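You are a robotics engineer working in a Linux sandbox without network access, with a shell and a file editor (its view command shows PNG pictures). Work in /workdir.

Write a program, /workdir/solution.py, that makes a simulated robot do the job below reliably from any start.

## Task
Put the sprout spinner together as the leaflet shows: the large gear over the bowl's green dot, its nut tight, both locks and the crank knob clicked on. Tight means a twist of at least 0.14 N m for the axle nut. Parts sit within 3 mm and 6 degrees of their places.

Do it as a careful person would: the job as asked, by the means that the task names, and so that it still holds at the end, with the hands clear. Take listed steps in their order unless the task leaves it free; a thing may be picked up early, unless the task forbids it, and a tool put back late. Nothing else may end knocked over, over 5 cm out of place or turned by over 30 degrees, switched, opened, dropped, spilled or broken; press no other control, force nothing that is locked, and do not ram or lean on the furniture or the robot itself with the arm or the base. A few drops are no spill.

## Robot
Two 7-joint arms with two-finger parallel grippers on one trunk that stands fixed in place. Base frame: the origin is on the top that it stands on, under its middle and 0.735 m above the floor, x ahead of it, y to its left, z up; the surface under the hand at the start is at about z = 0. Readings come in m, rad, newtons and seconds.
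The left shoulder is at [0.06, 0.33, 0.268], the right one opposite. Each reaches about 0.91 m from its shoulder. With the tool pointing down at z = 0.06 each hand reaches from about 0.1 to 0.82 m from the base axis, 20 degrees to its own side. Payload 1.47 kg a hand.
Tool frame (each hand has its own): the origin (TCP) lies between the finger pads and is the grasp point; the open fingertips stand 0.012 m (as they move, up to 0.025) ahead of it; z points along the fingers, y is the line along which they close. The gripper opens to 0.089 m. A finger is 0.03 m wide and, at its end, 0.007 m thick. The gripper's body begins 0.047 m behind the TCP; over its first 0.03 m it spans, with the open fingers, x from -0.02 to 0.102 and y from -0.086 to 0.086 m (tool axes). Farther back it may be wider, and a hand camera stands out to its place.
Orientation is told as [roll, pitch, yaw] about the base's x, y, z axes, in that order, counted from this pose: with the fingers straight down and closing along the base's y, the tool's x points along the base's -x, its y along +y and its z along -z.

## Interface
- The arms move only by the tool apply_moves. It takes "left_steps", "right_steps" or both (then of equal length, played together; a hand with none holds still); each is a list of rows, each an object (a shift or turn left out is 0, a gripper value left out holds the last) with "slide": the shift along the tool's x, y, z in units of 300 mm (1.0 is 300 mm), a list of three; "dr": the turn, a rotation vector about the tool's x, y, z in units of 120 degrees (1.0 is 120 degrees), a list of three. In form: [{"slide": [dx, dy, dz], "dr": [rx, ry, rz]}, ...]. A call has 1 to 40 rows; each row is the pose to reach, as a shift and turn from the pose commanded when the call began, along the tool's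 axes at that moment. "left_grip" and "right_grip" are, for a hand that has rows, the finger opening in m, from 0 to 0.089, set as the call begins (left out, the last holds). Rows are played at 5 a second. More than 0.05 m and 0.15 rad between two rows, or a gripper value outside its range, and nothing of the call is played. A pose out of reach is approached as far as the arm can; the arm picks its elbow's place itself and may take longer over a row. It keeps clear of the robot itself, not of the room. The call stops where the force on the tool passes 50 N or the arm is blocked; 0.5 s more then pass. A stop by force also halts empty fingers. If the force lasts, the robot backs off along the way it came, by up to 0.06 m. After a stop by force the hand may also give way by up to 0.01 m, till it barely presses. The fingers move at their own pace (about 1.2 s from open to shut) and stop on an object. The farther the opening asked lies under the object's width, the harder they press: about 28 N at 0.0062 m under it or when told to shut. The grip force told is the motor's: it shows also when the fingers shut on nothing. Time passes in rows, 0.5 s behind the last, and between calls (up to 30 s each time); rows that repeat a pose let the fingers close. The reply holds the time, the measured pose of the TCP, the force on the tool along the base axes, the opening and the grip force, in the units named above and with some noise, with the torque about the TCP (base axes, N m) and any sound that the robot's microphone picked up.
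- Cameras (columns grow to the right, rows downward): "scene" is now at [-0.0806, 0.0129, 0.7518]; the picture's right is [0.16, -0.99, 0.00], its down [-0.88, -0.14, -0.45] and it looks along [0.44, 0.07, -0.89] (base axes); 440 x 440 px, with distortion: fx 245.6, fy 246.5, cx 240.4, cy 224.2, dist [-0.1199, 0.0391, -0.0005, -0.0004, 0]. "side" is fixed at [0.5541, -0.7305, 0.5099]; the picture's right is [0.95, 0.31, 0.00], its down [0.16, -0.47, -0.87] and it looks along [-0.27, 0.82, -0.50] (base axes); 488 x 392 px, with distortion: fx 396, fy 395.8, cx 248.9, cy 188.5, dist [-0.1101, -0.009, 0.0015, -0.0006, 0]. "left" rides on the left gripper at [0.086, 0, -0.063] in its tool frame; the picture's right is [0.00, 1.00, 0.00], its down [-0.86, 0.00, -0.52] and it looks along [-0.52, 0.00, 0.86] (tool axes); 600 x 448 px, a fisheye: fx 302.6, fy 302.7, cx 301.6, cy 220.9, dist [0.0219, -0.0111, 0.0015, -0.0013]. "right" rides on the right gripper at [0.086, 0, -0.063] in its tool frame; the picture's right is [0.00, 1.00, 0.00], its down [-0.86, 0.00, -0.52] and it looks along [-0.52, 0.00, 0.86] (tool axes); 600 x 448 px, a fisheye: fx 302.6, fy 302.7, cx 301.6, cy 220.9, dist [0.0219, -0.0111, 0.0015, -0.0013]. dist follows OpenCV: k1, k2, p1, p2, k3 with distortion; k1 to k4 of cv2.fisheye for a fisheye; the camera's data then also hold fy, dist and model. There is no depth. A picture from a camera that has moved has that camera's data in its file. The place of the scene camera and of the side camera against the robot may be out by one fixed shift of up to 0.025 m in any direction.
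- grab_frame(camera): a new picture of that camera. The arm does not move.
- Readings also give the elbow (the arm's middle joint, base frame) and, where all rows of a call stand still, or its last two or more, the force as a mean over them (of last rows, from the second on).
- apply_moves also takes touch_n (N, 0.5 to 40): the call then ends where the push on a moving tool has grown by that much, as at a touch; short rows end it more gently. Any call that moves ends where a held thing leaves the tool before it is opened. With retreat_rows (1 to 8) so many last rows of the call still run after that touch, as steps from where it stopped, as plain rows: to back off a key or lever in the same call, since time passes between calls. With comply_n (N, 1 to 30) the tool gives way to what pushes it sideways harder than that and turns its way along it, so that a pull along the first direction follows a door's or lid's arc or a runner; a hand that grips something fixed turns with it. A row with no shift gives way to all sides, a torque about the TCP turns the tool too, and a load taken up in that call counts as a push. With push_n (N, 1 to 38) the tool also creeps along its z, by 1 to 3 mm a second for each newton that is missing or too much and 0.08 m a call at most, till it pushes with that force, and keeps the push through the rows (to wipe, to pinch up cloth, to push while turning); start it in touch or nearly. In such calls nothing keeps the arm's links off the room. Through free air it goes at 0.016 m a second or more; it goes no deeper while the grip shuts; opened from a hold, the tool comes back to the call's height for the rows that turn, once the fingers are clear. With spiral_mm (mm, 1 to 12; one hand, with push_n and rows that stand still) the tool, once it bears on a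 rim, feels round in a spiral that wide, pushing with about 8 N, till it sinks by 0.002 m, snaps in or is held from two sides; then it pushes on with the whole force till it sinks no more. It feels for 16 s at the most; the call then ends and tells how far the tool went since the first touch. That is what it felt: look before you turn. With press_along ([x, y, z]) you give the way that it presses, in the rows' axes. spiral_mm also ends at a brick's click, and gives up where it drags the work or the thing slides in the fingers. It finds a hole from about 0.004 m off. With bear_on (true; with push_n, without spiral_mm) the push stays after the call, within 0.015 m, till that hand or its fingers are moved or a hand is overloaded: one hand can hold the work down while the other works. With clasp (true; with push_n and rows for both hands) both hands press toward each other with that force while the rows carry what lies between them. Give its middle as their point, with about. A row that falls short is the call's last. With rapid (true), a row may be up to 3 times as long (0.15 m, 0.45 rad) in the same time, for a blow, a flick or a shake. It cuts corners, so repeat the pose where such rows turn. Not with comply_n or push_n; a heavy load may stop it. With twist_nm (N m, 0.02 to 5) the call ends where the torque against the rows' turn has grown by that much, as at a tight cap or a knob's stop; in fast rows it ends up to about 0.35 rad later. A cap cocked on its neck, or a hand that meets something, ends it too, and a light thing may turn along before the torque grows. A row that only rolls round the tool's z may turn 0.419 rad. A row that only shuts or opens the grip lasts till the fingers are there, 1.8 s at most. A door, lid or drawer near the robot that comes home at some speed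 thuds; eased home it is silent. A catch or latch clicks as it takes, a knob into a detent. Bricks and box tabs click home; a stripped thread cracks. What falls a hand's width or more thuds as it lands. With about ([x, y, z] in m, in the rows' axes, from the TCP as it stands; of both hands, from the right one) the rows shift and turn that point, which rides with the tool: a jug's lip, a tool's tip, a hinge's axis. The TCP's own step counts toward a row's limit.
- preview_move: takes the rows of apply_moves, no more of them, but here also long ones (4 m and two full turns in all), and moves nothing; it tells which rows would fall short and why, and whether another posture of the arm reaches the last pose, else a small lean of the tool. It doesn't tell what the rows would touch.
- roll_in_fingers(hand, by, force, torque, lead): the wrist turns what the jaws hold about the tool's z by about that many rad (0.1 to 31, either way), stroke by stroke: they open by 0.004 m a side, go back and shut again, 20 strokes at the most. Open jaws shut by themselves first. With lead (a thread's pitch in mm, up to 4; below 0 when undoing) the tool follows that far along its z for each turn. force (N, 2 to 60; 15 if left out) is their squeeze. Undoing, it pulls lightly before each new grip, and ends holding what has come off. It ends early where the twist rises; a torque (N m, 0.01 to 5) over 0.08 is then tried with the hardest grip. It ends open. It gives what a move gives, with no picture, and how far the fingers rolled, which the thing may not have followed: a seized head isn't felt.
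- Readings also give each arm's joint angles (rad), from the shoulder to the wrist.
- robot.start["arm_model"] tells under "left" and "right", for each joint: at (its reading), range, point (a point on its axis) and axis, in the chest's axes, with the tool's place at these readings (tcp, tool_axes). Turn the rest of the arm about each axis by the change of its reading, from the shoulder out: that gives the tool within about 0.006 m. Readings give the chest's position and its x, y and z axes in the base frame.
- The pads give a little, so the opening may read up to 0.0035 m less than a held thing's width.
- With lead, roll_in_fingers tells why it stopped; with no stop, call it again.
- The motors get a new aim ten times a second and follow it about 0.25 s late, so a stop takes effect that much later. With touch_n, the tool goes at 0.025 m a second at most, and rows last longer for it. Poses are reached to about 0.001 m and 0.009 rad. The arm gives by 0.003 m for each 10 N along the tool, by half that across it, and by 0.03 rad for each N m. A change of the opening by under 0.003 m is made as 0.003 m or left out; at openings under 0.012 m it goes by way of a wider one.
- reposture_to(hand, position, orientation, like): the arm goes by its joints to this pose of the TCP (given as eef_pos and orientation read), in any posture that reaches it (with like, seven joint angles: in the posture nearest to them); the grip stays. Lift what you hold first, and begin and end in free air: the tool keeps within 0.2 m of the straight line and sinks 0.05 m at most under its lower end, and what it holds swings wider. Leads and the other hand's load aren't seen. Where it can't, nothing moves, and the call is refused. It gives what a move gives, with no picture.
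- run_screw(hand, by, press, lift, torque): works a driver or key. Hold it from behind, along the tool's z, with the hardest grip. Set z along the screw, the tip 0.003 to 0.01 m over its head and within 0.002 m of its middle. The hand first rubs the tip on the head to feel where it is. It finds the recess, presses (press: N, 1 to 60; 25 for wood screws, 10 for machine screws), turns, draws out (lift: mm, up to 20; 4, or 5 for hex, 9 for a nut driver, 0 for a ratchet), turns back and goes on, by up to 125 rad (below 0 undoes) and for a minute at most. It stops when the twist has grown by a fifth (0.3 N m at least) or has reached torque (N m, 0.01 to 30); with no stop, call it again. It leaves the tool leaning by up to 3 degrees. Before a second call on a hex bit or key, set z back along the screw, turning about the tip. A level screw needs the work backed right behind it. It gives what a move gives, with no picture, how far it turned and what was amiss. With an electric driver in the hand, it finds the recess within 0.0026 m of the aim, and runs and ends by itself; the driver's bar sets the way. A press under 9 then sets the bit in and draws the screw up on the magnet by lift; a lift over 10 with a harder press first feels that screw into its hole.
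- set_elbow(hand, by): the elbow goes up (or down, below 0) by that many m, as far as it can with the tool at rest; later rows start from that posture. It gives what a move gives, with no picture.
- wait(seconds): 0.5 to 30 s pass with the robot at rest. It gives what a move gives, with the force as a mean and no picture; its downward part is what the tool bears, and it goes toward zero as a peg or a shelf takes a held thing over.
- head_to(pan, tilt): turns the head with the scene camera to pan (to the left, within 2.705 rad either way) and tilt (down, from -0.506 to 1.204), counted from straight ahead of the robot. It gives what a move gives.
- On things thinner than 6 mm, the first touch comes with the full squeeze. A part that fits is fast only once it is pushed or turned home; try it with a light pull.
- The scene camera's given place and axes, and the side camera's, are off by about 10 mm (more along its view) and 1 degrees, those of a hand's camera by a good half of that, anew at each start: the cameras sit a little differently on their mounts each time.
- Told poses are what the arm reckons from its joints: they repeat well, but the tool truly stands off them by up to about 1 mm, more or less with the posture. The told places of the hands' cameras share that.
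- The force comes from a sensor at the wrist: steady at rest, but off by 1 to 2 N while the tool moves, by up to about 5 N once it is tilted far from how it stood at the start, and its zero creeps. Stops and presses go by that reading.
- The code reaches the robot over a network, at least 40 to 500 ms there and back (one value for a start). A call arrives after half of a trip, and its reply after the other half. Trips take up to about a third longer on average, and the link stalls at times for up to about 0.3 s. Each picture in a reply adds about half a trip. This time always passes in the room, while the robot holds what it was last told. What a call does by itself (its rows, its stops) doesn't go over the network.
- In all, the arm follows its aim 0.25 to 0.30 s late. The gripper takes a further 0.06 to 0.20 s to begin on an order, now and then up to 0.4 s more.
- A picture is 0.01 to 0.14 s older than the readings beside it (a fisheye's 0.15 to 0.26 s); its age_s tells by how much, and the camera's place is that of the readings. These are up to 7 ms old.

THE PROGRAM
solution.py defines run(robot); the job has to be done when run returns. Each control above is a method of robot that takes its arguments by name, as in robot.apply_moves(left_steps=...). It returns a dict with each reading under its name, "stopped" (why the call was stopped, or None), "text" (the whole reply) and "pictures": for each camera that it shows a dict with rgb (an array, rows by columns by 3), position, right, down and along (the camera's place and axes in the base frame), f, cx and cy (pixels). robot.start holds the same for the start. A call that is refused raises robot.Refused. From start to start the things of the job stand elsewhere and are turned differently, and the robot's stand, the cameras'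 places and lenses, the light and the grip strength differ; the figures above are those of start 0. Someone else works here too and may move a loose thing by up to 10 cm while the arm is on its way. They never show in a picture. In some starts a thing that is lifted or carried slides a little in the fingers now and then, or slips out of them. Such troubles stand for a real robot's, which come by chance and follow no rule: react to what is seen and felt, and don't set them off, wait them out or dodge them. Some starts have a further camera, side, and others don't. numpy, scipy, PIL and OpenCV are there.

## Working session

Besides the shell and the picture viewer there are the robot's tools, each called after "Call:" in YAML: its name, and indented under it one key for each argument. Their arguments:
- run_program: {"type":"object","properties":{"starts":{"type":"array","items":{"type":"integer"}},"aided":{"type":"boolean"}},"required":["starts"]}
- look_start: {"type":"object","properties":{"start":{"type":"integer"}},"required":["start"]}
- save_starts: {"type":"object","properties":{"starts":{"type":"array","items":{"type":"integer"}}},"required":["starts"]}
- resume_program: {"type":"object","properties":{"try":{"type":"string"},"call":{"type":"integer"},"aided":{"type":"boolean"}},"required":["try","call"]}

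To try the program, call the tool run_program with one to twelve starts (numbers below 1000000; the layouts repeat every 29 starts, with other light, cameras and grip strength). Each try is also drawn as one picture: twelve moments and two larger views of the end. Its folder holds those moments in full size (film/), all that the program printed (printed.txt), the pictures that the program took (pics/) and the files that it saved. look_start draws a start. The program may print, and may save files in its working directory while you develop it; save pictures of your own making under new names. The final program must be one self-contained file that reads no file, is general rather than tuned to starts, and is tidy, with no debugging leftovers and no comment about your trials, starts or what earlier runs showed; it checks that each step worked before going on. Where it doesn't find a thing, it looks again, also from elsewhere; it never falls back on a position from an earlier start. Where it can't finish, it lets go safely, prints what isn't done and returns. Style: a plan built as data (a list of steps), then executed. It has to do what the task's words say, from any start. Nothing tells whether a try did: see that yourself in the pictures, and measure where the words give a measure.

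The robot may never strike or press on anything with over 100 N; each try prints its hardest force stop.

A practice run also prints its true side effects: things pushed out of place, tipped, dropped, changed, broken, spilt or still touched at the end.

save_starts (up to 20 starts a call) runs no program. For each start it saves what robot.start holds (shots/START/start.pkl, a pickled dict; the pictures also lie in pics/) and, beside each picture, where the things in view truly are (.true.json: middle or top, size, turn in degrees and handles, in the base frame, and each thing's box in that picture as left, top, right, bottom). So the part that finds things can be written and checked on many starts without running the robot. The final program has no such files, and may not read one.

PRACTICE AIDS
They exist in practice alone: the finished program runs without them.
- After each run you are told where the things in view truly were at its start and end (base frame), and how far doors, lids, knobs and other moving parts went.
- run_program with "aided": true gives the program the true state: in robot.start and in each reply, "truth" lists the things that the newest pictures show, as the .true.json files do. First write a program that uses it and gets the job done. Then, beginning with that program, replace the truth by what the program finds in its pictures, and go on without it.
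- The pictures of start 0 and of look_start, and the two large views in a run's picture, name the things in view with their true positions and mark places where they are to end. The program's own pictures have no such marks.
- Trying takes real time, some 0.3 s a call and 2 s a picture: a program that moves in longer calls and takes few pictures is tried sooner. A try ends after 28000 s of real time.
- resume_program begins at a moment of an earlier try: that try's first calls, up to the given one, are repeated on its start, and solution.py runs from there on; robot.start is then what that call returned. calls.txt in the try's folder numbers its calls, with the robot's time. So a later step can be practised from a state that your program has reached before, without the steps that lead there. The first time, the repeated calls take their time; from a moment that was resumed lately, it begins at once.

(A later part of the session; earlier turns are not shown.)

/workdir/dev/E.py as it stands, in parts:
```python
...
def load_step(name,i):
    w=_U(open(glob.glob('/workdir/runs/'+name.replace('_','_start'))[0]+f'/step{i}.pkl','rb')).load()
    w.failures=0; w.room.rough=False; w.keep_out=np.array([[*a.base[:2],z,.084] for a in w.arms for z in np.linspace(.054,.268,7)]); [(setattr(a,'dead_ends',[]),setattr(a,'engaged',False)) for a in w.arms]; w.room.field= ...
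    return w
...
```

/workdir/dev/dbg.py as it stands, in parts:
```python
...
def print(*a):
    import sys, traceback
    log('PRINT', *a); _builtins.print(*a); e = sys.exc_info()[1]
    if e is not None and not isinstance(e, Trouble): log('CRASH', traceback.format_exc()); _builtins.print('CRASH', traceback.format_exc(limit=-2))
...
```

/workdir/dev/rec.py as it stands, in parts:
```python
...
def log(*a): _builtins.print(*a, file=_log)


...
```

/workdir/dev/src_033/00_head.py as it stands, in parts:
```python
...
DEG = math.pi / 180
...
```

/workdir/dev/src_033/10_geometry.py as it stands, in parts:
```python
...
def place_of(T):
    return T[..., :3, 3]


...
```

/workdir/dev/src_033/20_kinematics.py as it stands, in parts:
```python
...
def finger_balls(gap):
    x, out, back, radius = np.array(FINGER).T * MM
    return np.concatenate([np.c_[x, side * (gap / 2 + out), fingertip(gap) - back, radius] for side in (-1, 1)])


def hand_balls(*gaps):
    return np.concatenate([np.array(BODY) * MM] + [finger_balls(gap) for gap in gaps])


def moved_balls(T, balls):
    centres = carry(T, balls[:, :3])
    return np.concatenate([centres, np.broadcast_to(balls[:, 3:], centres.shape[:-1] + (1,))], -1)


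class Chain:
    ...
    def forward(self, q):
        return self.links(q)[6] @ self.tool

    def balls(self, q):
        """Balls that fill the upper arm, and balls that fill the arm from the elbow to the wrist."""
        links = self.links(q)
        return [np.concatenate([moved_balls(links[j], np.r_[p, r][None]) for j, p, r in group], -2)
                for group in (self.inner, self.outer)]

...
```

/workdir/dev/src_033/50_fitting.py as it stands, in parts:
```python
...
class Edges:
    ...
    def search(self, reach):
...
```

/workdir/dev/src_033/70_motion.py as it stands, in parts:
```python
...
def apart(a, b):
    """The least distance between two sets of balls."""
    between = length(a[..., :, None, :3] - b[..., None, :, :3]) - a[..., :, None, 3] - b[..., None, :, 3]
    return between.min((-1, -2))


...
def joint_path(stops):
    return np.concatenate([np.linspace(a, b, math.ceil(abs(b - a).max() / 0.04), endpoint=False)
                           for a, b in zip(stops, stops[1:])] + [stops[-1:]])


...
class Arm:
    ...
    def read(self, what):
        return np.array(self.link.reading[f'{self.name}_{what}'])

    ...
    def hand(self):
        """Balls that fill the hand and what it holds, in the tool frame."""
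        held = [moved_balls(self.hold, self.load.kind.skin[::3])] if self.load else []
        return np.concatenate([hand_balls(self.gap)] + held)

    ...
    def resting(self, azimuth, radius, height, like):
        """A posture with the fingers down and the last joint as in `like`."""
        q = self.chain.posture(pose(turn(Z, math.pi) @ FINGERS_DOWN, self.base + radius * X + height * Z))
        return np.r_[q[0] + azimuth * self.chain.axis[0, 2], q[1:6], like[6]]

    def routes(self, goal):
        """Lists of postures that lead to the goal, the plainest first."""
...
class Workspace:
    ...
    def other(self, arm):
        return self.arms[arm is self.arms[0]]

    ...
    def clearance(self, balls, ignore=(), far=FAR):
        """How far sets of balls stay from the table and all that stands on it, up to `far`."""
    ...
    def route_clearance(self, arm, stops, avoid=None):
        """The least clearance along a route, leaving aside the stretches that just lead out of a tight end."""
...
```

```bash
cd /workdir/dev; cat src/80_looking.py
```

```text
# ---------------------------------------------------------------- looking

TABLE_LOW, TABLE_HIGH = np.array([-0.06, -1.05]), np.array([0.66, 1.05])
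SURE, LIKELY, PLAUSIBLE = 0.42, 0.33, 0.27
STRAIGHT_DOWN = 0.54
SEARCH_RADIUS = 0.13
END_TESTS = {LOCK: hole_evidence, LARGE_GEAR: pin_evidence}


def from_above(directions):
    return 2 * ramp(directions[:, 2], 0.99, 0.8) + 3 * ramp(directions[:, 2], 0.8, 0.5)


def from_aside(views, point, elevation=52 * DEG):
    """A cost for directions of view that prefers a slant and a new side."""
    def cost(directions):
        nearest = np.max([directions @ unit(view.eye - point) for view in views], 0)
        stale = ramp(nearest, math.cos(40 * DEG), math.cos(15 * DEG))
        return 3 * abs(np.arcsin(directions[:, 2]) - elevation) + 6 * stale
    return cost


def from_near(direction):
    return lambda directions: 8 * (1 - directions @ unit(direction))


def facing_wall(outward):
    return lambda directions: 20 * ramp(directions @ outward, 0.55, 0.05)


def look_at(space, point, distance, preference, thing=None):
    """A picture of a point from whichever free hand gets one most easily, with a `preference` for where from."""
    options = []
    for arm, farther in itertools.product([arm for arm in space.arms if not arm.load], (0, 0.05, 0.11, 0.17)):
        tools = arm.facing(point, distance + farther, circle(18)[:, None], STRAIGHT_DOWN + 0.27 * np.arange(-3, 3))
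        directions = unit(place_of(tools @ arm.lens) - point)
        sight = point + directions[:, None] * np.linspace(0.03, distance, 12)[:, None]
        sight = np.concatenate([sight, np.zeros(sight.shape[:-1] + (1,))], -1)
        free = np.minimum(space.clearance(sight, [thing]), apart(sight, space.columns))
        whim = min(space.failures, 3) * space.dice.random(len(tools))
        options.append((arm, tools, preference(directions) + 15 * farther + 3 * ramp(free, 0.012, 0) + whim))
    arm = space.reach_best(options)
    space.open_hand(arm)
    return space.snap(arm)


def view_of(space, thing, view):
    """The view less all that may hide the thing: parts mounted after it, and others that are nearer to the camera."""
    below = (space.mounted if space.on_spinner(thing) else []) + [thing]
    below = below[:below.index(thing) + 1]
    hiders = [other for other in space.parts if other not in below and (
        other in space.mounted and thing in space.mounted
        or length(other.middle - view.eye) < length(thing.middle - view.eye))]
    bowl = next((other for other in below if other.kind is BOWL), None)
    return view.without(hiders, bowl if bowl is not thing and thing.middle[2] < BOWL.height + 0.01 else None)


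def look_twice(space, thing):
    """A picture of a thing from above and one from aside."""
    distance = 0.15 + 0.6 * thing.kind.radius
    views = [look_at(space, thing.middle, distance, from_above, thing)]
    return views + [look_at(space, thing.middle, distance, from_aside(views, thing.middle), thing)]


def photograph_table(space):
    """Overlapping pictures of the whole table from the hands, along a line ahead of the robot, each time another."""
    ahead, span, views = next(space.search_lines), GROUND[space.room.table][:, 1], []
    for aside in (0.42, 0.2, 0, -0.2, -0.42):
        point = np.array([ahead, (span.min() + span.max()) / 2 + aside, 0])
        azimuths = (np.arange(-40, 41, 20) + np.array([[0], [180]])).reshape(-1, 1) * DEG
        options = [(arm, arm.facing(point, 0.44, azimuths, np.array([0.4, STRAIGHT_DOWN])), 0) for arm in space.arms]
        with contextlib.suppress(Blocked):
            views.append(space.snap(space.reach_best(options)))
            views[-1].learn_cast(WORK_STRIP)
    if len(views) < 3:
        raise Trouble('the hands get too few pictures of the table')
    return views


def nearest_views(views, point):
    around = point + 0.03 * heading(circle(8))
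    return sorted(views, key=lambda view: length(view.eye - point) + 1 - view.sees(around).mean())


def promise(space, kind, place):
    """From 0 to 1: less for a place inside something else, behind the arms, or where a close look found nothing."""
    looks = sum(length((place - empty)[:2]) < 0.03 for empty in space.empty_places)
    free = ramp(space.room.distance(place[None])[0], -0.012, 0.025) if kind.small else 1
    return space.room.admits(kind, place) * free * ramp(place[0], 0, 0.06) * 0.25 ** looks


def take_stock(space, kind):
    """Lists one more loose part of a kind, at a rough pose, if one shows in the pictures of the whole table."""
    views = [view.without(space.parts) for view in space.overview]
    candidates = sorted([(likeness * promise(space, kind, place), place) for likeness, place in
                         sightings(kind, views, TABLE_LOW, TABLE_HIGH)[:12]], key=lambda candidate: -candidate[0])
    best, best_merit = None, 0.015
    for likeness, place in candidates[:4 if kind.small else 8]:
        if likeness * 0.8 > best_merit:
            found = recognise(kind, place, nearest_views(views, place)[:1], space.boards)
            merit = likeness * found.quality ** 0.7 * (kind.small or kind.colour != 'white' or found.quality > 0.24)
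            if merit > best_merit:
                best, best_merit = found, merit
    if best:
        space.parts.append(Thing(kind, best.pose))


def chart_table(space):
    """Finds the boards and the missing parts in the pictures of the whole table, and charts what else stands there."""
    missing = list(PARTS)
    for thing in space.parts:
        missing.remove(thing.kind)
    space.boards = space.boards or find_boards(space.overview, TABLE_LOW, TABLE_HIGH)
    for kind in [kind for kind in missing if not kind.small]:
        take_stock(space, kind)
    space.room = Room(space.overview, space.parts + space.boards, space.room)
    for kind in [kind for kind in missing if kind.small]:
        take_stock(space, kind)


def search_table(space):
    """Strikes off the loose parts that have no tries left, and looks over the table if any part is missing."""
    for thing in space.loose:
        if thing.tries <= 0:
            space.parts.remove(thing)
            space.empty_places += [thing.middle] * (not thing.certain)
    if space.room and not space.room.rough and len(space.parts) < len(PARTS):
        space.overview = photograph_table(space)
        chart_table(space)


def first_look(space):
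    """Charts the room from the pictures at the start, and then the table from the hands."""
    cameras = {arm.name: arm.camera for arm in space.arms}
    views = [View(picture, cameras.get(name) or Camera(), space.start_balls)
             for name, picture in space.link.robot.start['pictures'].items()]
    for view in views:
        view.learn_cast(WORK_STRIP)
    space.room = Room(views, [])
    for arm in space.arms:
        arm.set_fingers(WIDEST)
    space.overview = photograph_table(space)
    chart_table(space)


def calibrate(space, arm, bowl):
    """Learns how a hand's camera sits on its mount, from pictures of the bowl taken while the hand turns above it."""
    out = (bowl.middle - arm.base) * [1, 1, 0]
    place = arm.base + unit(out) * np.clip(length(out), 0.3, 0.6) + 0.215 * Z
    azimuths = angle_about(Z, X, -out) + np.array([-2.3, -0.77, 0.77, 2.3]) * np.sign(arm.q[6] or 1)
    stops = [pose(turn(Z, azimuth + np.array([0, -0.2, 0.2])) @ FINGERS_DOWN, place) for azimuth in azimuths]
    views = []
    for tools in stops + [arm.facing(place_of(bowl.pose) + BOWL.height * Z, 0.17, circle(12), STRAIGHT_DOWN)]:
        with contextlib.suppress(Blocked):
            views.append(space.snap(space.reach_best([(arm, tools, 0)])))
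    far = [view for view in space.overview if view.camera is arm.camera]
    for group, reaches in ((views, (16, 12, 8, 6, 5)), (views + far, (3, 2, 2, 1.5))):
        bowl.pose = fit(BOWL, bowl.pose, group, slack(8, 0, 0, 5), reaches, camera=arm.camera).pose
        for view in views + far:
            view.mask_robot()
    if len(views) < 3 or min(fit(BOWL, bowl.pose, [view], slack(0.5), (2, 2)).quality for view in views) < PLAUSIBLE:
        arm.camera.mount = pose()
        raise Lost(bowl, f'the {arm.name} camera does not show it where it was')
    return place_of(fit(BOWL, bowl.pose, views, slack(8, 0, 0, 5), FINE).pose)


def calibrate_cameras(space):
    """Calibrates both hands, shifts their told places till they agree on the bowl, and charts the table anew."""
    bowl = next_part(space, BOWL)
    places = np.array([calibrate(space, arm, bowl) for arm in space.arms])
    if length(places[0] - places[1]) > 6 * MM:
        raise Lost(bowl, 'the hands do not agree on where it is')
    for arm, place in zip(space.arms, places):
        arm.camera.offset = places.mean(0) - place
    space.parts, space.boards = [bowl], []
    chart_table(space)


def next_part(space, kind, near=np.zeros(3)):
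    """The loose part of a kind nearest to a place. One that is not on the table may have fallen into the spinner."""
    if not any(thing.kind is kind for thing in space.loose):
        if not space.mounted:
            raise Trouble(f'the {kind.name} is not in sight')
        space.parts.append(Thing(kind, shift(0.05 * Z) @ space.mounted[0].pose, fallen=True))
    return min([thing for thing in space.loose if thing.kind is kind], key=lambda thing: length(thing.middle - near))


def fits_nearby(space, thing, views):
    """Fits of a loose part: where it was last seen, anywhere near on the table, and then in or on the spinner."""
    kind, middle = thing.kind, thing.middle
    if thing.bottom > 3 * BOARD_TOP or space.on_spinner(thing):
        yield refine(kind, thing.pose, [view_of(space, thing, view) for view in views], slack(3, 4, 8, 10))
    others = [other for other in space.parts if other is not thing]
    table = [view.without([other for other in others if other.kind is kind
                           or length(other.middle - view.eye) < length(middle - view.eye)]) for view in views]
    level = min(middle[2], BOARD_TOP + kind.extent) + 3 * MM if kind.height < 0.05 else None
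    places = [place for _, place in sightings(kind, table, middle - SEARCH_RADIUS, middle + SEARCH_RADIUS, level)[:3]]
    places.sort(key=lambda place: length(place - middle))
    if not places or length((places[0] - middle)[:2]) > 5 * MM:
        places.insert(0, middle)
    for place in places:
        yield recognise(kind, place, table, space.boards)
    if len(views) > 1 and space.mounted and length((middle - space.mounted[0].middle)[:2]) < 0.1 + SEARCH_RADIUS:
        hiders = [other for other in others if other.kind is kind or other not in space.mounted]
        yield recognise_aloft(kind, space.mounted[0].middle, [view.without(hiders) for view in views])


def best_nearby(space, thing, views):
    """The first sure fit of a loose part or, failing one, the best."""
    best = Fit(thing.pose)
    for found in fits_nearby(space, thing, views):
        if found.quality > best.quality and space.room.admits(thing.kind, carry(found.pose, thing.kind.middle)):
            best = found
        if best.quality > SURE:
            break
    return best


def check_neighbours(space, thing, views):
    """Brings the poses of the loose parts round a thing up to date."""
    for other in space.loose:
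        if other is not thing and length(other.middle - thing.middle) < 0.2:
            showing = [view for view in views if view_of(space, other, view).sees(other.middle)[0]]
            if showing and max(coverage(other.kind, other.pose, view) for view in showing) < 0.3:
                found = best_nearby(space, other, showing)
                if found.quality > SURE:
                    other.pose = found.pose


def locate(space, thing):
    """Sets a loose part's pose from close pictures, looking from farther off while it does not show."""
    kind, distance = thing.kind, 0.15 + 0.6 * thing.kind.radius
    needed = PLAUSIBLE if kind.colour == 'black' or space.failures > 3 else LIKELY
    for wider in (0.14 * thing.fallen, 0.1, 0):
        views = []
        for _ in range(2):
            preference = from_aside(views, thing.middle) if views else from_above
            views.append(look_at(space, thing.middle, distance + wider, preference, thing))
            found = best_nearby(space, thing, views)
            if found.quality > PLAUSIBLE:
                thing.pose, wider = found.pose, 0
        thing.fallen = False
        if found.quality > needed and all(
                fit(kind, thing.pose, [view_of(space, thing, view)], slack(0.5, 0.5), (2, 2)).quality > 0.18
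                for view in views):
            thing.certain = found.quality > SURE
            check_neighbours(space, thing, views)
            return tell_ends_apart(space, thing, views) if kind in END_TESTS else None
    raise Lost(thing, 'it is not where it was seen')


def tell_ends_apart(space, thing, views):
    """Turns a part's pose end for end if its ends show the other way round, looking along it while in doubt."""
    kind = thing.kind
    for _ in range(3):
        showing = [view_of(space, thing, view) for view in views]
        evidence = END_TESTS[kind](kind, thing.pose, showing)
        if evidence < -0.4:
            over = turned_over(kind, thing.pose)
            thing.pose = turned_to_marks(kind, over, showing) if kind.marks else over
        if abs(evidence) > 0.4:
            return
        axis, fresh = axis_of(thing.pose), from_aside(views, thing.middle, 40 * DEG)
        views.append(look_at(space, thing.middle, 0.15, lambda d: fresh(d) + 8 * (1 - abs(d @ axis)), thing))
    raise Trouble(f'the ends of the {kind.name} cannot be told apart')


def dot_place(T):
    """Where a pose of the bowl has the green dot, and the way that its wall faces there."""
    return carry(T, GREEN_DOT), unit(-T[:3, 1] - 0.18 * Z)


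def dot_evidence(space, bowl, T, view):
    """Up to 1 where a view shows the green dot where this pose of the bowl has it, down to -1 where it shows none."""
    spot, outward = dot_place(T)
    view = view.without([thing for thing in space.parts if thing is not bowl and dot(thing.middle - spot, outward) > 0])
    patch = carry(T, GREEN_DOT + np.array(list(itertools.product(range(-6, 7, 2), [0], range(-6, 7, 2)))) * MM)
    green = ramp((sample(view.colour('green'), view.project(patch)) > 0.5).mean(), 0.02, 0.2)
    facing = unit(view.eye - spot) @ outward
    return view.sees(patch).all() * (green * ramp(facing, 0, 0.1) - (1 - green) * ramp(facing, 0.1, 0.4))


def find_green_dot(space):
    """Finds the bowl, with its pose turned so that the green dot is where GREEN_DOT says."""
    bowl = next_part(space, BOWL)
    locate(space, bowl)
    near, far = sorted([bowl.pose, bowl.pose @ spin(Z, math.pi)], key=lambda T: carry(T, GREEN_DOT)[0])
    evidence = 0
    for T, sign in ((near, 1), (far, -1)):
        spot, outward = dot_place(T)
        view = look_at(space, spot, 0.18, facing_wall(outward), bowl)
        if fit(BOWL, T, [view], slack(1, 0, 0, 1), FINE).quality < 0.2:
            raise Trouble('the bowl is not where it was seen')
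        evidence += sign * dot_evidence(space, bowl, T, view)
        if evidence > 0.6:
            break
    if abs(evidence) < 0.6:
        raise Trouble('the green dot does not show on either side of the bowl')
    bowl.pose, space.mounted = near if evidence > 0 else far, [bowl]
```

```bash
cd /workdir/dev; cat > t131.py <<'E'
from E import *
def parts(w,a,q):
    (inner,outer),tool=a.chain.balls(q),a.chain.forward(q); hand,f=moved_balls(tool,hand_balls(a.gap)[::2]),moved_balls(tool,finger_balls(a.gap))
    o=w.other(a).chain; sh=np.r_[o.column,[[*o.shoulder,.08]]]
    return dict(outer=w.clearance(outer,[]),osh=apart(outer,sh),hsh=apart(hand,sh),col=apart(hand,a.chain.column),inner=apart(hand,inner),keep=apart(f,w.keep_out)+.01,hand=w.clearance(moved_balls(tool,a.hand())))
for nm in ('033_150','032_154'):
    w=load_step(nm,15); a=w.arms[1]
    print(a.chain.low.round(2),a.chain.high.round(2))
    goal=a.resting(-30*DEG,.42,.36,a.q); print('goal',goal.round(2))
    for st in a.routes(goal):
        p=joint_path(st); d=parts(w,a,p); k=min(d,key=lambda k:d[k][3:].min()); i=3+d[k][3:].argmin()
        print(len(st),round(w.route_clearance(a,st)*1000),k,round(d[k][i]*1000),i,len(p),p[i].round(2),place_of(a.chain.forward(p[i])).round(2))
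E
python t131.py
```

```text
[-3.05 -2.02 -3.05 -0.05 -3.05  0.   -3.05] [3.05 2.06 3.05 3.16 3.05 3.11 3.05]
goal [-0.52 -0.19  0.    1.87  0.    1.47 -0.01]
4 -90 outer -90 11 69 [ 1.74  0.27  0.16  2.54 -0.52  1.69 -0.01] [ 0.14 -0.18  0.12]
4 -93 hand -93 21 81 [ 1.81  0.06  0.    2.55 -0.47  1.77 -0.13] [ 0.14 -0.18  0.16]
4 -90 outer -90 11 69 [ 1.74  0.27  0.16  2.54 -0.52  1.69 -0.01] [ 0.14 -0.18  0.12]
4 -93 hand -93 21 81 [ 1.81  0.06  0.    2.55 -0.47  1.77 -0.13] [ 0.14 -0.18  0.16]
4 -97 hand -97 28 89 [ 1.84 -0.15  0.    2.56 -0.49  1.95 -0.24] [ 0.15 -0.19  0.23]
4 -97 hand -97 35 96 [ 1.85 -0.33  0.    2.5  -0.54  2.14 -0.39] [ 0.15 -0.2   0.3 ]
5 -96 outer -96 10 69 [ 1.78  0.24  0.14  2.53 -0.49  1.64 -0.01] [ 0.12 -0.17  0.11]
5 -91 outer -91 18 81 [ 1.93  0.05  0.    2.57 -0.45  1.72 -0.12] [ 0.12 -0.17  0.15]
5 -96 outer -96 10 69 [ 1.78  0.24  0.14  2.53 -0.49  1.64 -0.01] [ 0.12 -0.17  0.11]
5 -91 outer -91 18 81 [ 1.93  0.05  0.    2.57 -0.45  1.72 -0.12] [ 0.12 -0.17  0.15]
5 -100 hand -100 28 89 [ 1.85 -0.16  0.    2.54 -0.44  1.85 -0.22] [ 0.13 -0.17  0.21]
5 -109 hand -109 35 96 [ 1.85 -0.32  0.    2.49 -0.48  2.02 -0.34] [ 0.14 -0.18  0.27]
5 -93 outer -93 10 69 [ 1.78  0.17  0.14  2.56 -0.49  1.69 -0.01] [ 0.13 -0.17  0.13]
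5 -98 hand -98 21 81 [ 1.81 -0.06  0.    2.56 -0.42  1.75 -0.11] [ 0.13 -0.18  0.17]
5 -93 outer -93 10 69 [ 1.78  0.17  0.14  2.56 -0.49  1.69 -0.01] [ 0.13 -0.17  0.13]
5 -98 hand -98 21 81 [ 1.81 -0.06  0.    2.56 -0.42  1.75 -0.11] [ 0.13 -0.18  0.17]
5 -97 hand -97 29 89 [ 1.81 -0.26  0.    2.56 -0.43  1.9  -0.21] [ 0.14 -0.19  0.23]
5 -91 hand -91 35 96 [ 1.85 -0.42  0.    2.52 -0.48  2.08 -0.34] [ 0.14 -0.2   0.29]
6 -96 outer -96 13 74 [ 1.66  0.06  0.08  2.33 -0.28  1.5  -0.01] [ 0.08 -0.07  0.13]
6 -111 outer -111 22 86 [ 1.77 -0.05  0.    2.36 -0.27  1.55 -0.08] [ 0.08 -0.08  0.16]
6 -96 outer -96 13 74 [ 1.66  0.06  0.08  2.33 -0.28  1.5  -0.01] [ 0.08 -0.07  0.13]
6 -111 outer -111 22 86 [ 1.77 -0.05  0.    2.36 -0.27  1.55 -0.08] [ 0.08 -0.08  0.16]
6 -109 outer -109 31 94 [ 1.73 -0.18  0.    2.33 -0.26  1.62 -0.13] [ 0.08 -0.08  0.2 ]
6 -113 hand -113 35 101 [ 1.85 -0.28  0.    2.36 -0.34  1.81 -0.25] [ 0.09 -0.11  0.25]
6 -124 outer -124 15 89 [ 1.73  0.31  0.1   2.09 -0.33  1.61 -0.01] [ 0.06 -0.02  0.12]
6 -110 outer -110 23 96 [ 1.79  0.19  0.    2.06 -0.29  1.65 -0.08] [ 0.06 -0.01  0.17]
6 -124 outer -124 15 89 [ 1.73  0.31  0.1   2.09 -0.33  1.61 -0.01] [ 0.06 -0.02  0.12]
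6 -110 outer -110 23 96 [ 1.79  0.19  0.    2.06 -0.29  1.65 -0.08] [ 0.06 -0.01  0.17]
6 -129 outer -129 30 103 [ 1.81  0.06  0.    2.06 -0.3   1.76 -0.15] [ 0.06 -0.02  0.22]
6 -125 outer -125 37 108 [ 1.77 -0.02  0.    1.97 -0.3   1.83 -0.22] [ 0.07 -0.01  0.27]
6 -90 hand -90 12 83 [ 1.72 -0.11  0.1   2.53 -0.32  1.56 -0.01] [ 0.09 -0.14  0.15]
6 -107 hand -107 21 94 [ 1.81 -0.25  0.    2.55 -0.29  1.61 -0.08] [ 0.09 -0.14  0.17]
6 -90 hand -90 12 83 [ 1.72 -0.11  0.1   2.53 -0.32  1.56 -0.01] [ 0.09 -0.14  0.15]
6 -107 hand -107 21 94 [ 1.81 -0.25  0.    2.55 -0.29  1.61 -0.08] [ 0.09 -0.14  0.17]
6 -105 hand -105 29 102 [ 1.81 -0.39  0.    2.55 -0.3   1.71 -0.15] [ 0.09 -0.15  0.21]
6 -95 hand -95 36 109 [ 1.81 -0.5   0.    2.52 -0.32  1.82 -0.23] [ 0.1  -0.16  0.25]
[-3.05 -2.02 -3.05 -0.05 -3.05  0.   -3.05] [3.05 2.06 3.05 3.16 3.05 3.11 3.05]
goal [-0.52 -0.19  0.    1.87 -0.    1.47 -0.02]
4 -87 outer -87 14 73 [ 1.78  0.2   0.14  2.57 -0.51  1.65 -0.02] [ 0.13 -0.18  0.12]
4 -97 hand -97 25 85 [ 1.82  0.    0.    2.58 -0.46  1.74 -0.13] [ 0.14 -0.18  0.16]
4 -87 outer -87 14 73 [ 1.78  0.2   0.14  2.57 -0.51  1.65 -0.02] [ 0.13 -0.18  0.12]
4 -97 hand -97 25 85 [ 1.82  0.    0.    2.58 -0.46  1.74 -0.13] [ 0.14 -0.18  0.16]
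4 -95 hand -95 33 93 [ 1.83 -0.22  0.    2.57 -0.47  1.92 -0.25] [ 0.15 -0.19  0.22]
4 -91 hand -91 40 100 [ 1.83 -0.39  0.    2.51 -0.52  2.11 -0.39] [ 0.15 -0.2   0.29]
5 -93 outer -93 14 74 [ 1.78  0.16  0.12  2.55 -0.46  1.59 -0.02] [ 0.12 -0.16  0.11]
5 -88 hand -88 25 86 [ 1.83 -0.02  0.    2.55 -0.41  1.65 -0.12] [ 0.12 -0.16  0.15]
5 -93 outer -93 14 74 [ 1.78  0.16  0.12  2.55 -0.46  1.59 -0.02] [ 0.12 -0.16  0.11]
5 -88 hand -88 25 86 [ 1.83 -0.02  0.    2.55 -0.41  1.65 -0.12] [ 0.12 -0.16  0.15]
5 -108 hand -108 33 94 [ 1.83 -0.22  0.    2.54 -0.41  1.8  -0.22] [ 0.12 -0.17  0.2 ]
5 -107 hand -107 40 101 [ 1.84 -0.37  0.    2.49 -0.46  1.96 -0.34] [ 0.13 -0.17  0.26]
5 -88 hand -88 16 74 [ 1.7   0.04  0.11  2.55 -0.43  1.64 -0.02] [ 0.13 -0.16  0.14]
5 -100 hand -100 25 86 [ 1.83 -0.13  0.    2.58 -0.41  1.73 -0.12] [ 0.12 -0.17  0.17]
5 -88 hand -88 16 74 [ 1.7   0.04  0.11  2.55 -0.43  1.64 -0.02] [ 0.13 -0.16  0.14]
5 -100 hand -100 25 86 [ 1.83 -0.13  0.    2.58 -0.41  1.73 -0.12] [ 0.12 -0.17  0.17]
5 -93 hand -93 33 94 [ 1.83 -0.33  0.    2.58 -0.41  1.88 -0.22] [ 0.13 -0.19  0.22]
5 -84 hand -84 40 101 [ 1.84 -0.48  0.    2.53 -0.46  2.04 -0.34] [ 0.14 -0.2   0.28]
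6 -102 outer -102 17 79 [ 1.67 -0.    0.07  2.32 -0.25  1.45 -0.02] [ 0.07 -0.05  0.15]
6 -118 outer -118 27 91 [ 1.75 -0.1   0.    2.34 -0.24  1.5  -0.08] [ 0.07 -0.06  0.17]
6 -102 outer -102 17 79 [ 1.67 -0.    0.07  2.32 -0.25  1.45 -0.02] [ 0.07 -0.05  0.15]
6 -118 outer -118 27 91 [ 1.75 -0.1   0.    2.34 -0.24  1.5  -0.08] [ 0.07 -0.06  0.17]
6 -107 outer -107 36 99 [ 1.72 -0.21  0.    2.31 -0.22  1.57 -0.13] [ 0.07 -0.06  0.21]
6 -112 hand -112 40 106 [ 1.84 -0.31  0.    2.34 -0.3   1.74 -0.23] [ 0.07 -0.09  0.25]
6 -126 outer -126 18 91 [ 1.74  0.28  0.08  2.03 -0.29  1.57 -0.02] [0.05 0.01 0.14]
6 -111 outer -111 27 100 [ 1.8   0.17  0.    2.01 -0.26  1.62 -0.08] [0.05 0.02 0.18]
6 -126 outer -126 18 91 [ 1.74  0.28  0.08  2.03 -0.29  1.57 -0.02] [0.05 0.01 0.14]
6 -111 outer -111 27 100 [ 1.8   0.17  0.    2.01 -0.26  1.62 -0.08] [0.05 0.02 0.18]
6 -130 outer -130 34 107 [ 1.82  0.05  0.    2.02 -0.27  1.72 -0.15] [ 0.05 -0.    0.23]
6 -130 outer -130 41 113 [ 1.8  -0.03  0.    1.95 -0.28  1.8  -0.22] [0.06 0.   0.28]
6 -97 hand -97 16 87 [ 1.71 -0.22  0.07  2.54 -0.27  1.51 -0.02] [ 0.08 -0.12  0.16]
6 -113 hand -113 26 99 [ 1.79 -0.33  0.    2.56 -0.26  1.57 -0.08] [ 0.08 -0.13  0.18]
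6 -97 hand -97 16 87 [ 1.71 -0.22  0.07  2.54 -0.27  1.51 -0.02] [ 0.08 -0.12  0.16]
6 -113 hand -113 26 99 [ 1.79 -0.33  0.    2.56 -0.26  1.57 -0.08] [ 0.08 -0.13  0.18]
6 -101 hand -101 34 107 [ 1.79 -0.46  0.    2.55 -0.26  1.66 -0.14] [ 0.08 -0.14  0.21]
6 -90 hand -90 41 114 [ 1.8  -0.55  0.    2.52 -0.28  1.75 -0.22] [ 0.09 -0.15  0.24]
```

```bash
cd /workdir; cat > dev/t132.py <<'E'
import re,glob
for f in sorted(glob.glob('/workdir/runs/02[6-9]_*/log.txt')+glob.glob('/workdir/runs/03[1-3]_*/log.txt')):
    step='';o={}
    for l in open(f):
        if l.startswith('=== STEP'): step=' '.join(l.split()[2:6])
        m=re.search(r' p\[(.*?)\].* q\[([-\d.]+),',l)
        if m and float(m[2])>1.35: o[step]=max(o.get(step,0),float(m[2]))
    if o: print(f.split('/')[-2],o)
E
python dev/t132.py
```

```text
027_start26 {'11 click the knob': 2.08, '12 take the hands': 1.77}
027_start38 {'2 find the bowl': 1.79, '3 basket onto the': 2.98, '11 click the knob': 1.37}
027_start47 {'0 look over the': 1.51}
027_start54 {'2 find the bowl': 1.48}
027_start70 {'2 find the bowl': 1.36}
028_start118 {'10 screw the nut': 1.93}
028_start119 {'11 click the knob': 2.58, '12 take the hands': 2.21}
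028_start120 {'2 find the bowl': 1.78}
028_start122 {'0 look over the': 1.72}
028_start123 {'2 find the bowl': 1.4}
028_start124 {'2 find the bowl': 1.38}
028_start125 {'2 find the bowl': 1.78, '3 basket onto the': 2.98}
029_start129 {'11 click the knob': 2.08}
029_start130 {'11 click the knob': 2.31, '12 take the hands': 2.3}
029_start134 {'0 look over the': 1.38}
031_start149 {'2 find the bowl': 1.77}
031_start153 {'2 find the bowl': 1.38}
031_start154 {'2 find the bowl': 1.79, '3 basket onto the': 1.79}
031_start159 {'2 find the bowl': 2.34, '3 basket onto the': 1.72}
032_start149 {'2 find the bowl': 1.78}
032_start154 {'2 find the bowl': 1.79, '3 basket onto the': 1.79, '14 click the knob': 2.34, '15 take the hands': 2.7}
033_start150 {'14 click the knob': 2.22, '15 take the hands': 2.87}
```

```bash
cd /workdir; cat > dev/t133.py <<'E'
import re,glob
for n in '027_start38 028_start118 028_start119 029_start129 029_start130 031_start159 031_start149 028_start122 027_start26'.split():
    L=open(f'/workdir/runs/{n}/log.txt').read().split('\n'); R=[(i,l) for i,l in enumerate(L) if ' repost ' in l or 'REFUSED' in l or l.startswith('=== STEP') or l.startswith('PRINT')]
    hot=[k for k,(i,l) in enumerate(R) if (m:=re.search(r' q\[([-\d.]+),',l)) and float(m[1])>1.6]
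    show=sorted({j for k in hot for j in range(k-2,k+3) if j<len(R)})
    print('--',n)
    for j in show: print(re.sub(r' F\[.*?\] M\[.*?\]','',R[j][1])[:150])
E
python dev/t133.py
```

```text
-- 027_start38
  #41 t=69.8 w=143 repost {'hand': 'right'} p[284.1, -186.3, 140.2] gap 88.8 q[0.74, -0.48, -0.0, 2.75, -0.27, 1.03, -0.85]
  #43 t=72.2 w=152 repost {'hand': 'right'} p[268.8, -88.7, 199.3] gap 88.8 q[0.88, -0.55, 0.01, 2.65, -0.06, 0.98, -0.91]
  #44 t=73.9 w=154 repost {'hand': 'right'} p[207.6, -167.1, 184.6] gap 88.8 q[1.62, -1.19, 0.03, 3.12, -0.75, 1.37, -1.42]
  #45 t=75.3 w=156 repost {'hand': 'right'} p[75.4, -171.4, 247.2] gap 88.8 q[1.79, -1.1, 0.03, 2.76, -0.2, 1.63, -0.99]
=== STEP 3 basket onto the centre pin call 46 t=75
  #47 t=77.2 w=160 repost {'hand': 'left'} p[333.9, 17.5, 130.5] gap 88.8 q[0.59, 0.18, 0.04, 2.14, 0.47, 1.19, -2.42]
  #84 t=150.4 w=291 repost {'hand': 'left'} p[298.4, -212.1, 180.4] gap 88.8 q[1.07, 0.3, 0.04, 1.86, 0.22, 0.76, -0.77]
  #85 t=153.0 w=294 repost {'hand': 'left'} p[466.1, 221.4, 359.9] gap 88.8 q[0.27, -0.19, -0.01, 1.86, -0.0, 1.47, -0.8]
  #86 t=155.2 w=296 repost {'hand': 'right'} p[201.4, -288.2, 563.4] gap 88.8 q[2.98, -1.11, 0.32, 1.92, -1.02, 2.83, -0.17]
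  #87 t=157.4 w=300 repost {'hand': 'right'} p[116.5, -170.5, 448.0] gap 88.8 q[1.78, -0.97, 0.19, 2.25, -0.53, 1.97, -0.5]
  #88 t=159.5 w=303 repost {'hand': 'right'} p[303.5, -144.4, 302.8] gap 88.8 q[0.69, -0.82, 0.0, 2.56, -0.06, 1.15, -0.77]
  #89 t=160.7 w=304 repost {'hand': 'right'} p[298.3, -218.8, 139.5] gap 88.8 q[0.44, -0.64, -0.0, 2.87, -0.0, 0.91, -0.61]
-- 028_start118
-- 028_start119
  #449 t=1023.7 w=1898 repost {'hand': 'right'} p[-1.5, -397.7, 420.0] gap 18.9 q[-0.01, -1.21, 0.0, 2.25, -0.37, 2.61, 1.4]
  #450 t=1026.1 w=1903 repost {'hand': 'right'} p[134.3, -201.6, 408.9] gap 18.9 q[1.25, -1.39, 0.01, 2.45, -0.12, 1.69, 0.2]
  #451 t=1028.6 w=1909 repost {'hand': 'right'} p[-143.4, -217.8, 546.9] gap 18.9 q[2.58, -1.57, 0.0, 2.66, 0.1, 0.79, -0.96]
  #452 t=1030.4 w=1913 repost {'hand': 'right'} p[-59.2, -133.9, 200.2] gap 18.9 q[2.41, -0.86, 0.05, 2.82, -0.34, 1.26, -0.63]
  #453 t=1031.7 w=1916 repost {'hand': 'right'} p[73.0, -156.8, 150.5] gap 18.9 q[2.33, -0.49, 0.09, 2.9, -0.58, 1.5, -0.45]
  #454 t=1033.1 w=1918 repost {'hand': 'right'} p[172.5, -167.7, 187.8] gap 18.9 q[2.28, -0.14, 0.08, 2.98, -0.85, 1.77, -0.23]
=== STEP 12 take the hands clear call 467 t=1057
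  #468 REFUSED reposture_to {'hand': 'right'} it found no way there; nothing moved
  #469 t=1061.7 w=1978 repost {'hand': 'right'} p[127.4, -114.5, 311.8] gap 88.8 q[2.21, -0.6, 0.2, 2.79, -0.93, 1.94, -0.35]
  #470 REFUSED reposture_to {'hand': 'right'} it found no way there; nothing moved
PRINT take the hands clear: the robot finds no way for the right arm
-- 029_start129
  #373 t=863.5 w=1604 repost {'hand': 'right'} p[241.4, -405.7, 146.3] gap 18.8 q[0.73, -0.18, -0.05, 2.87, -0.78, 1.58, -0.27]
  #374 t=865.4 w=1607 repost {'hand': 'right'} p[308.4, -197.2, 338.8] gap 18.8 q[1.45, -0.09, 0.04, 3.1, -1.65, 2.27, -0.47]
  #375 t=867.2 w=1610 repost {'hand': 'right'} p[236.3, -102.9, 186.7] gap 18.8 q[1.96, -0.28, -0.02, 3.12, -1.48, 1.6, -0.3]
=== STEP 12 take the hands clear call 387 t=890
  #388 t=894.6 w=1668 repost {'hand': 'right'} p[287.2, -131.6, 397.3] gap 88.7 q[1.35, -1.18, 0.23, 3.1, -1.65, 1.34, -0.41]
-- 029_start130
  #445 t=975.8 w=1739 repost {'hand': 'right'} p[394.2, -451.7, 131.2] gap 18.4 q[-0.4, -0.29, 0.05, 2.67, 0.04, 0.68, 1.71]
  #446 t=979.5 w=1746 repost {'hand': 'right'} p[309.3, -164.7, 344.7] gap 18.4 q[1.42, -1.24, 0.03, 3.06, -1.41, 1.38, -0.21]
  #447 t=981.7 w=1751 repost {'hand': 'right'} p[187.8, -199.7, 187.8] gap 18.4 q[2.29, -0.21, 0.08, 3.05, -0.78, 1.78, -0.22]
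=== STEP 12 take the hands clear call 460 t=1007
  #464 t=1019.8 w=1818 repost {'hand': 'right'} p[198.6, -121.7, 372.7] gap 88.8 q[1.72, 0.07, 0.22, 3.05, -1.52, 2.53, 0.28]
  #465 t=1021.4 w=1820 repost {'hand': 'right'} p[258.1, -305.2, 253.8] gap 88.8 q[1.07, -0.34, 0.14, 2.73, -0.75, 1.93, 0.04]
  #466 t=1023.1 w=1822 repost {'hand': 'right'} p[323.4, -188.9, 331.4] gap 88.8 q[0.47, -0.74, 0.01, 2.41, 0.02, 1.34, -0.2]
-- 031_start159
  #1062 t=1176.8 w=1202 repost {'hand': 'right'} p[140.3, -136.4, 451.8] gap 88.8 q[1.36, -1.2, 0.02, 2.35, -0.18, 1.52, -0.24]
  #1063 t=1179.8 w=1205 repost {'hand': 'right'} p[155.3, -303.7, 492.4] gap 88.8 q[0.18, -1.19, -0.48, 2.2, 0.49, 2.01, -2.08]
  #1064 t=1183.2 w=1210 repost {'hand': 'right'} p[-25.6, -188.6, 245.9] gap 88.8 q[2.34, -1.0, 0.04, 2.71, -0.16, 1.62, -0.78]
=== STEP 3 basket onto the centre pin call 1065 t=1183
  #1066 t=1186.1 w=1214 repost {'hand': 'left'} p[288.3, 38.2, 130.7] gap 88.8 q[0.67, 0.12, 0.04, 2.2, 0.35, 1.26, -2.62]
  #1068 t=1189.6 w=1221 repost {'hand': 'left'} p[466.6, 224.5, 361.1] gap 88.8 q[0.27, -0.19, -0.02, 1.87, 0.0, 1.47, -2.62]
  #1069 t=1191.3 w=1223 repost {'hand': 'right'} p[208.3, -159.0, 283.4] gap 88.8 q[1.72, -1.27, 0.02, 2.91, -0.78, 1.58, -0.63]
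  #1070 t=1193.4 w=1225 repost {'hand': 'right'} p[158.6, -169.3, 181.7] gap 88.8 q[1.07, -0.29, 0.02, 2.5, -0.05, 1.62, -0.68]
  #1071 t=1195.0 w=1227 repost {'hand': 'right'} p[230.9, 70.5, 132.5] gap 88.8 q[1.24, 0.15, 0.02, 2.13, -0.23, 1.06, -0.7]
-- 031_start149
  #40 t=88.5 w=159 repost {'hand': 'right'} p[301.5, -258.0, 139.8] gap 88.9 q[0.07, -0.67, 0.01, 2.89, 0.34, 0.97, 1.27]
  #42 t=91.7 w=165 repost {'hand': 'right'} p[302.6, -258.3, 249.9] gap 88.9 q[0.04, -0.8, 0.0, 2.64, 0.28, 1.34, 1.36]
  #43 t=95.7 w=170 repost {'hand': 'right'} p[77.4, -164.6, 245.9] gap 88.9 q[1.77, -1.06, 0.03, 2.75, -0.21, 1.6, -1.01]
=== STEP 3 basket onto the centre pin call 44 t=96
  #45 t=98.5 w=175 repost {'hand': 'left'} p[258.5, 31.8, 130.5] gap 88.9 q[0.54, 0.07, 0.23, 2.26, 0.37, 1.23, -2.57]
-- 028_start122
-- 027_start26
  #373 t=860.1 w=1593 repost {'hand': 'left'} p[308.7, 279.0, 419.3] gap 18.9 q[1.17, -0.36, 0.09, 2.71, -1.32, 2.32, 0.52]
  #374 t=861.8 w=1596 repost {'hand': 'left'} p[200.8, 303.4, 512.5] gap 18.9 q[1.28, -0.56, 0.08, 3.07, -1.83, 2.84, -0.1]
  #375 t=864.2 w=1601 repost {'hand': 'left'} p[201.7, 122.8, 187.1] gap 18.9 q[2.04, -0.11, 0.08, 2.94, -1.11, 1.7, -0.28]
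  #377 REFUSED reposture_to {'hand': 'left'} it found no way there; nothing moved
  #378 t=868.4 w=1613 repost {'hand': 'left'} p[268.2, 174.5, 330.3] gap 18.9 q[1.8, -1.0, 0.04, 2.97, -1.22, 1.84, 0.17]
  #379 REFUSED reposture_to {'hand': 'left'} it found no way there; nothing moved
  #380 t=871.8 w=1620 repost {'hand': 'left'} p[375.9, 269.3, 359.9] gap 18.9 q[0.18, -0.52, 0.01, 2.15, 0.0, 1.52, 0.17]
  #388 t=889.0 w=1656 repost {'hand': 'left'} p[130.3, 580.7, 345.5] gap 18.9 q[-0.4, 0.04, -0.04, 2.44, -1.01, 2.3, 0.33]
  #389 t=891.5 w=1663 repost {'hand': 'left'} p[300.0, 375.3, 303.4] gap 18.9 q[0.7, 0.06, 0.17, 2.72, -1.06, 2.22, 0.0]
  #390 t=893.9 w=1668 repost {'hand': 'left'} p[214.9, 157.2, 275.9] gap 18.9 q[2.07, 0.09, 0.09, 3.01, -1.12, 2.13, -0.32]
  #391 t=895.3 w=1672 repost {'hand': 'left'} p[202.1, 122.4, 186.4] gap 18.9 q[2.02, -0.11, 0.1, 2.94, -1.11, 1.69, -0.28]
=== STEP 12 take the hands clear call 406 t=922
  #407 t=928.2 w=1766 repost {'hand': 'left'} p[246.8, 155.4, 329.8] gap 88.7 q[1.77, -0.88, 0.27, 3.09, -1.26, 1.81, -0.27]
  #408 t=930.5 w=1769 repost {'hand': 'left'} p[23.6, 377.9, 457.7] gap 88.7 q[0.49, -1.08, 0.0, 2.06, -0.15, 2.7, -0.27]
  #409 t=933.0 w=1771 repost {'hand': 'left'} p[466.9, 221.2, 359.3] gap 88.7 q[0.28, -0.19, -0.02, 1.87, -0.0, 1.46, -0.05]
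```

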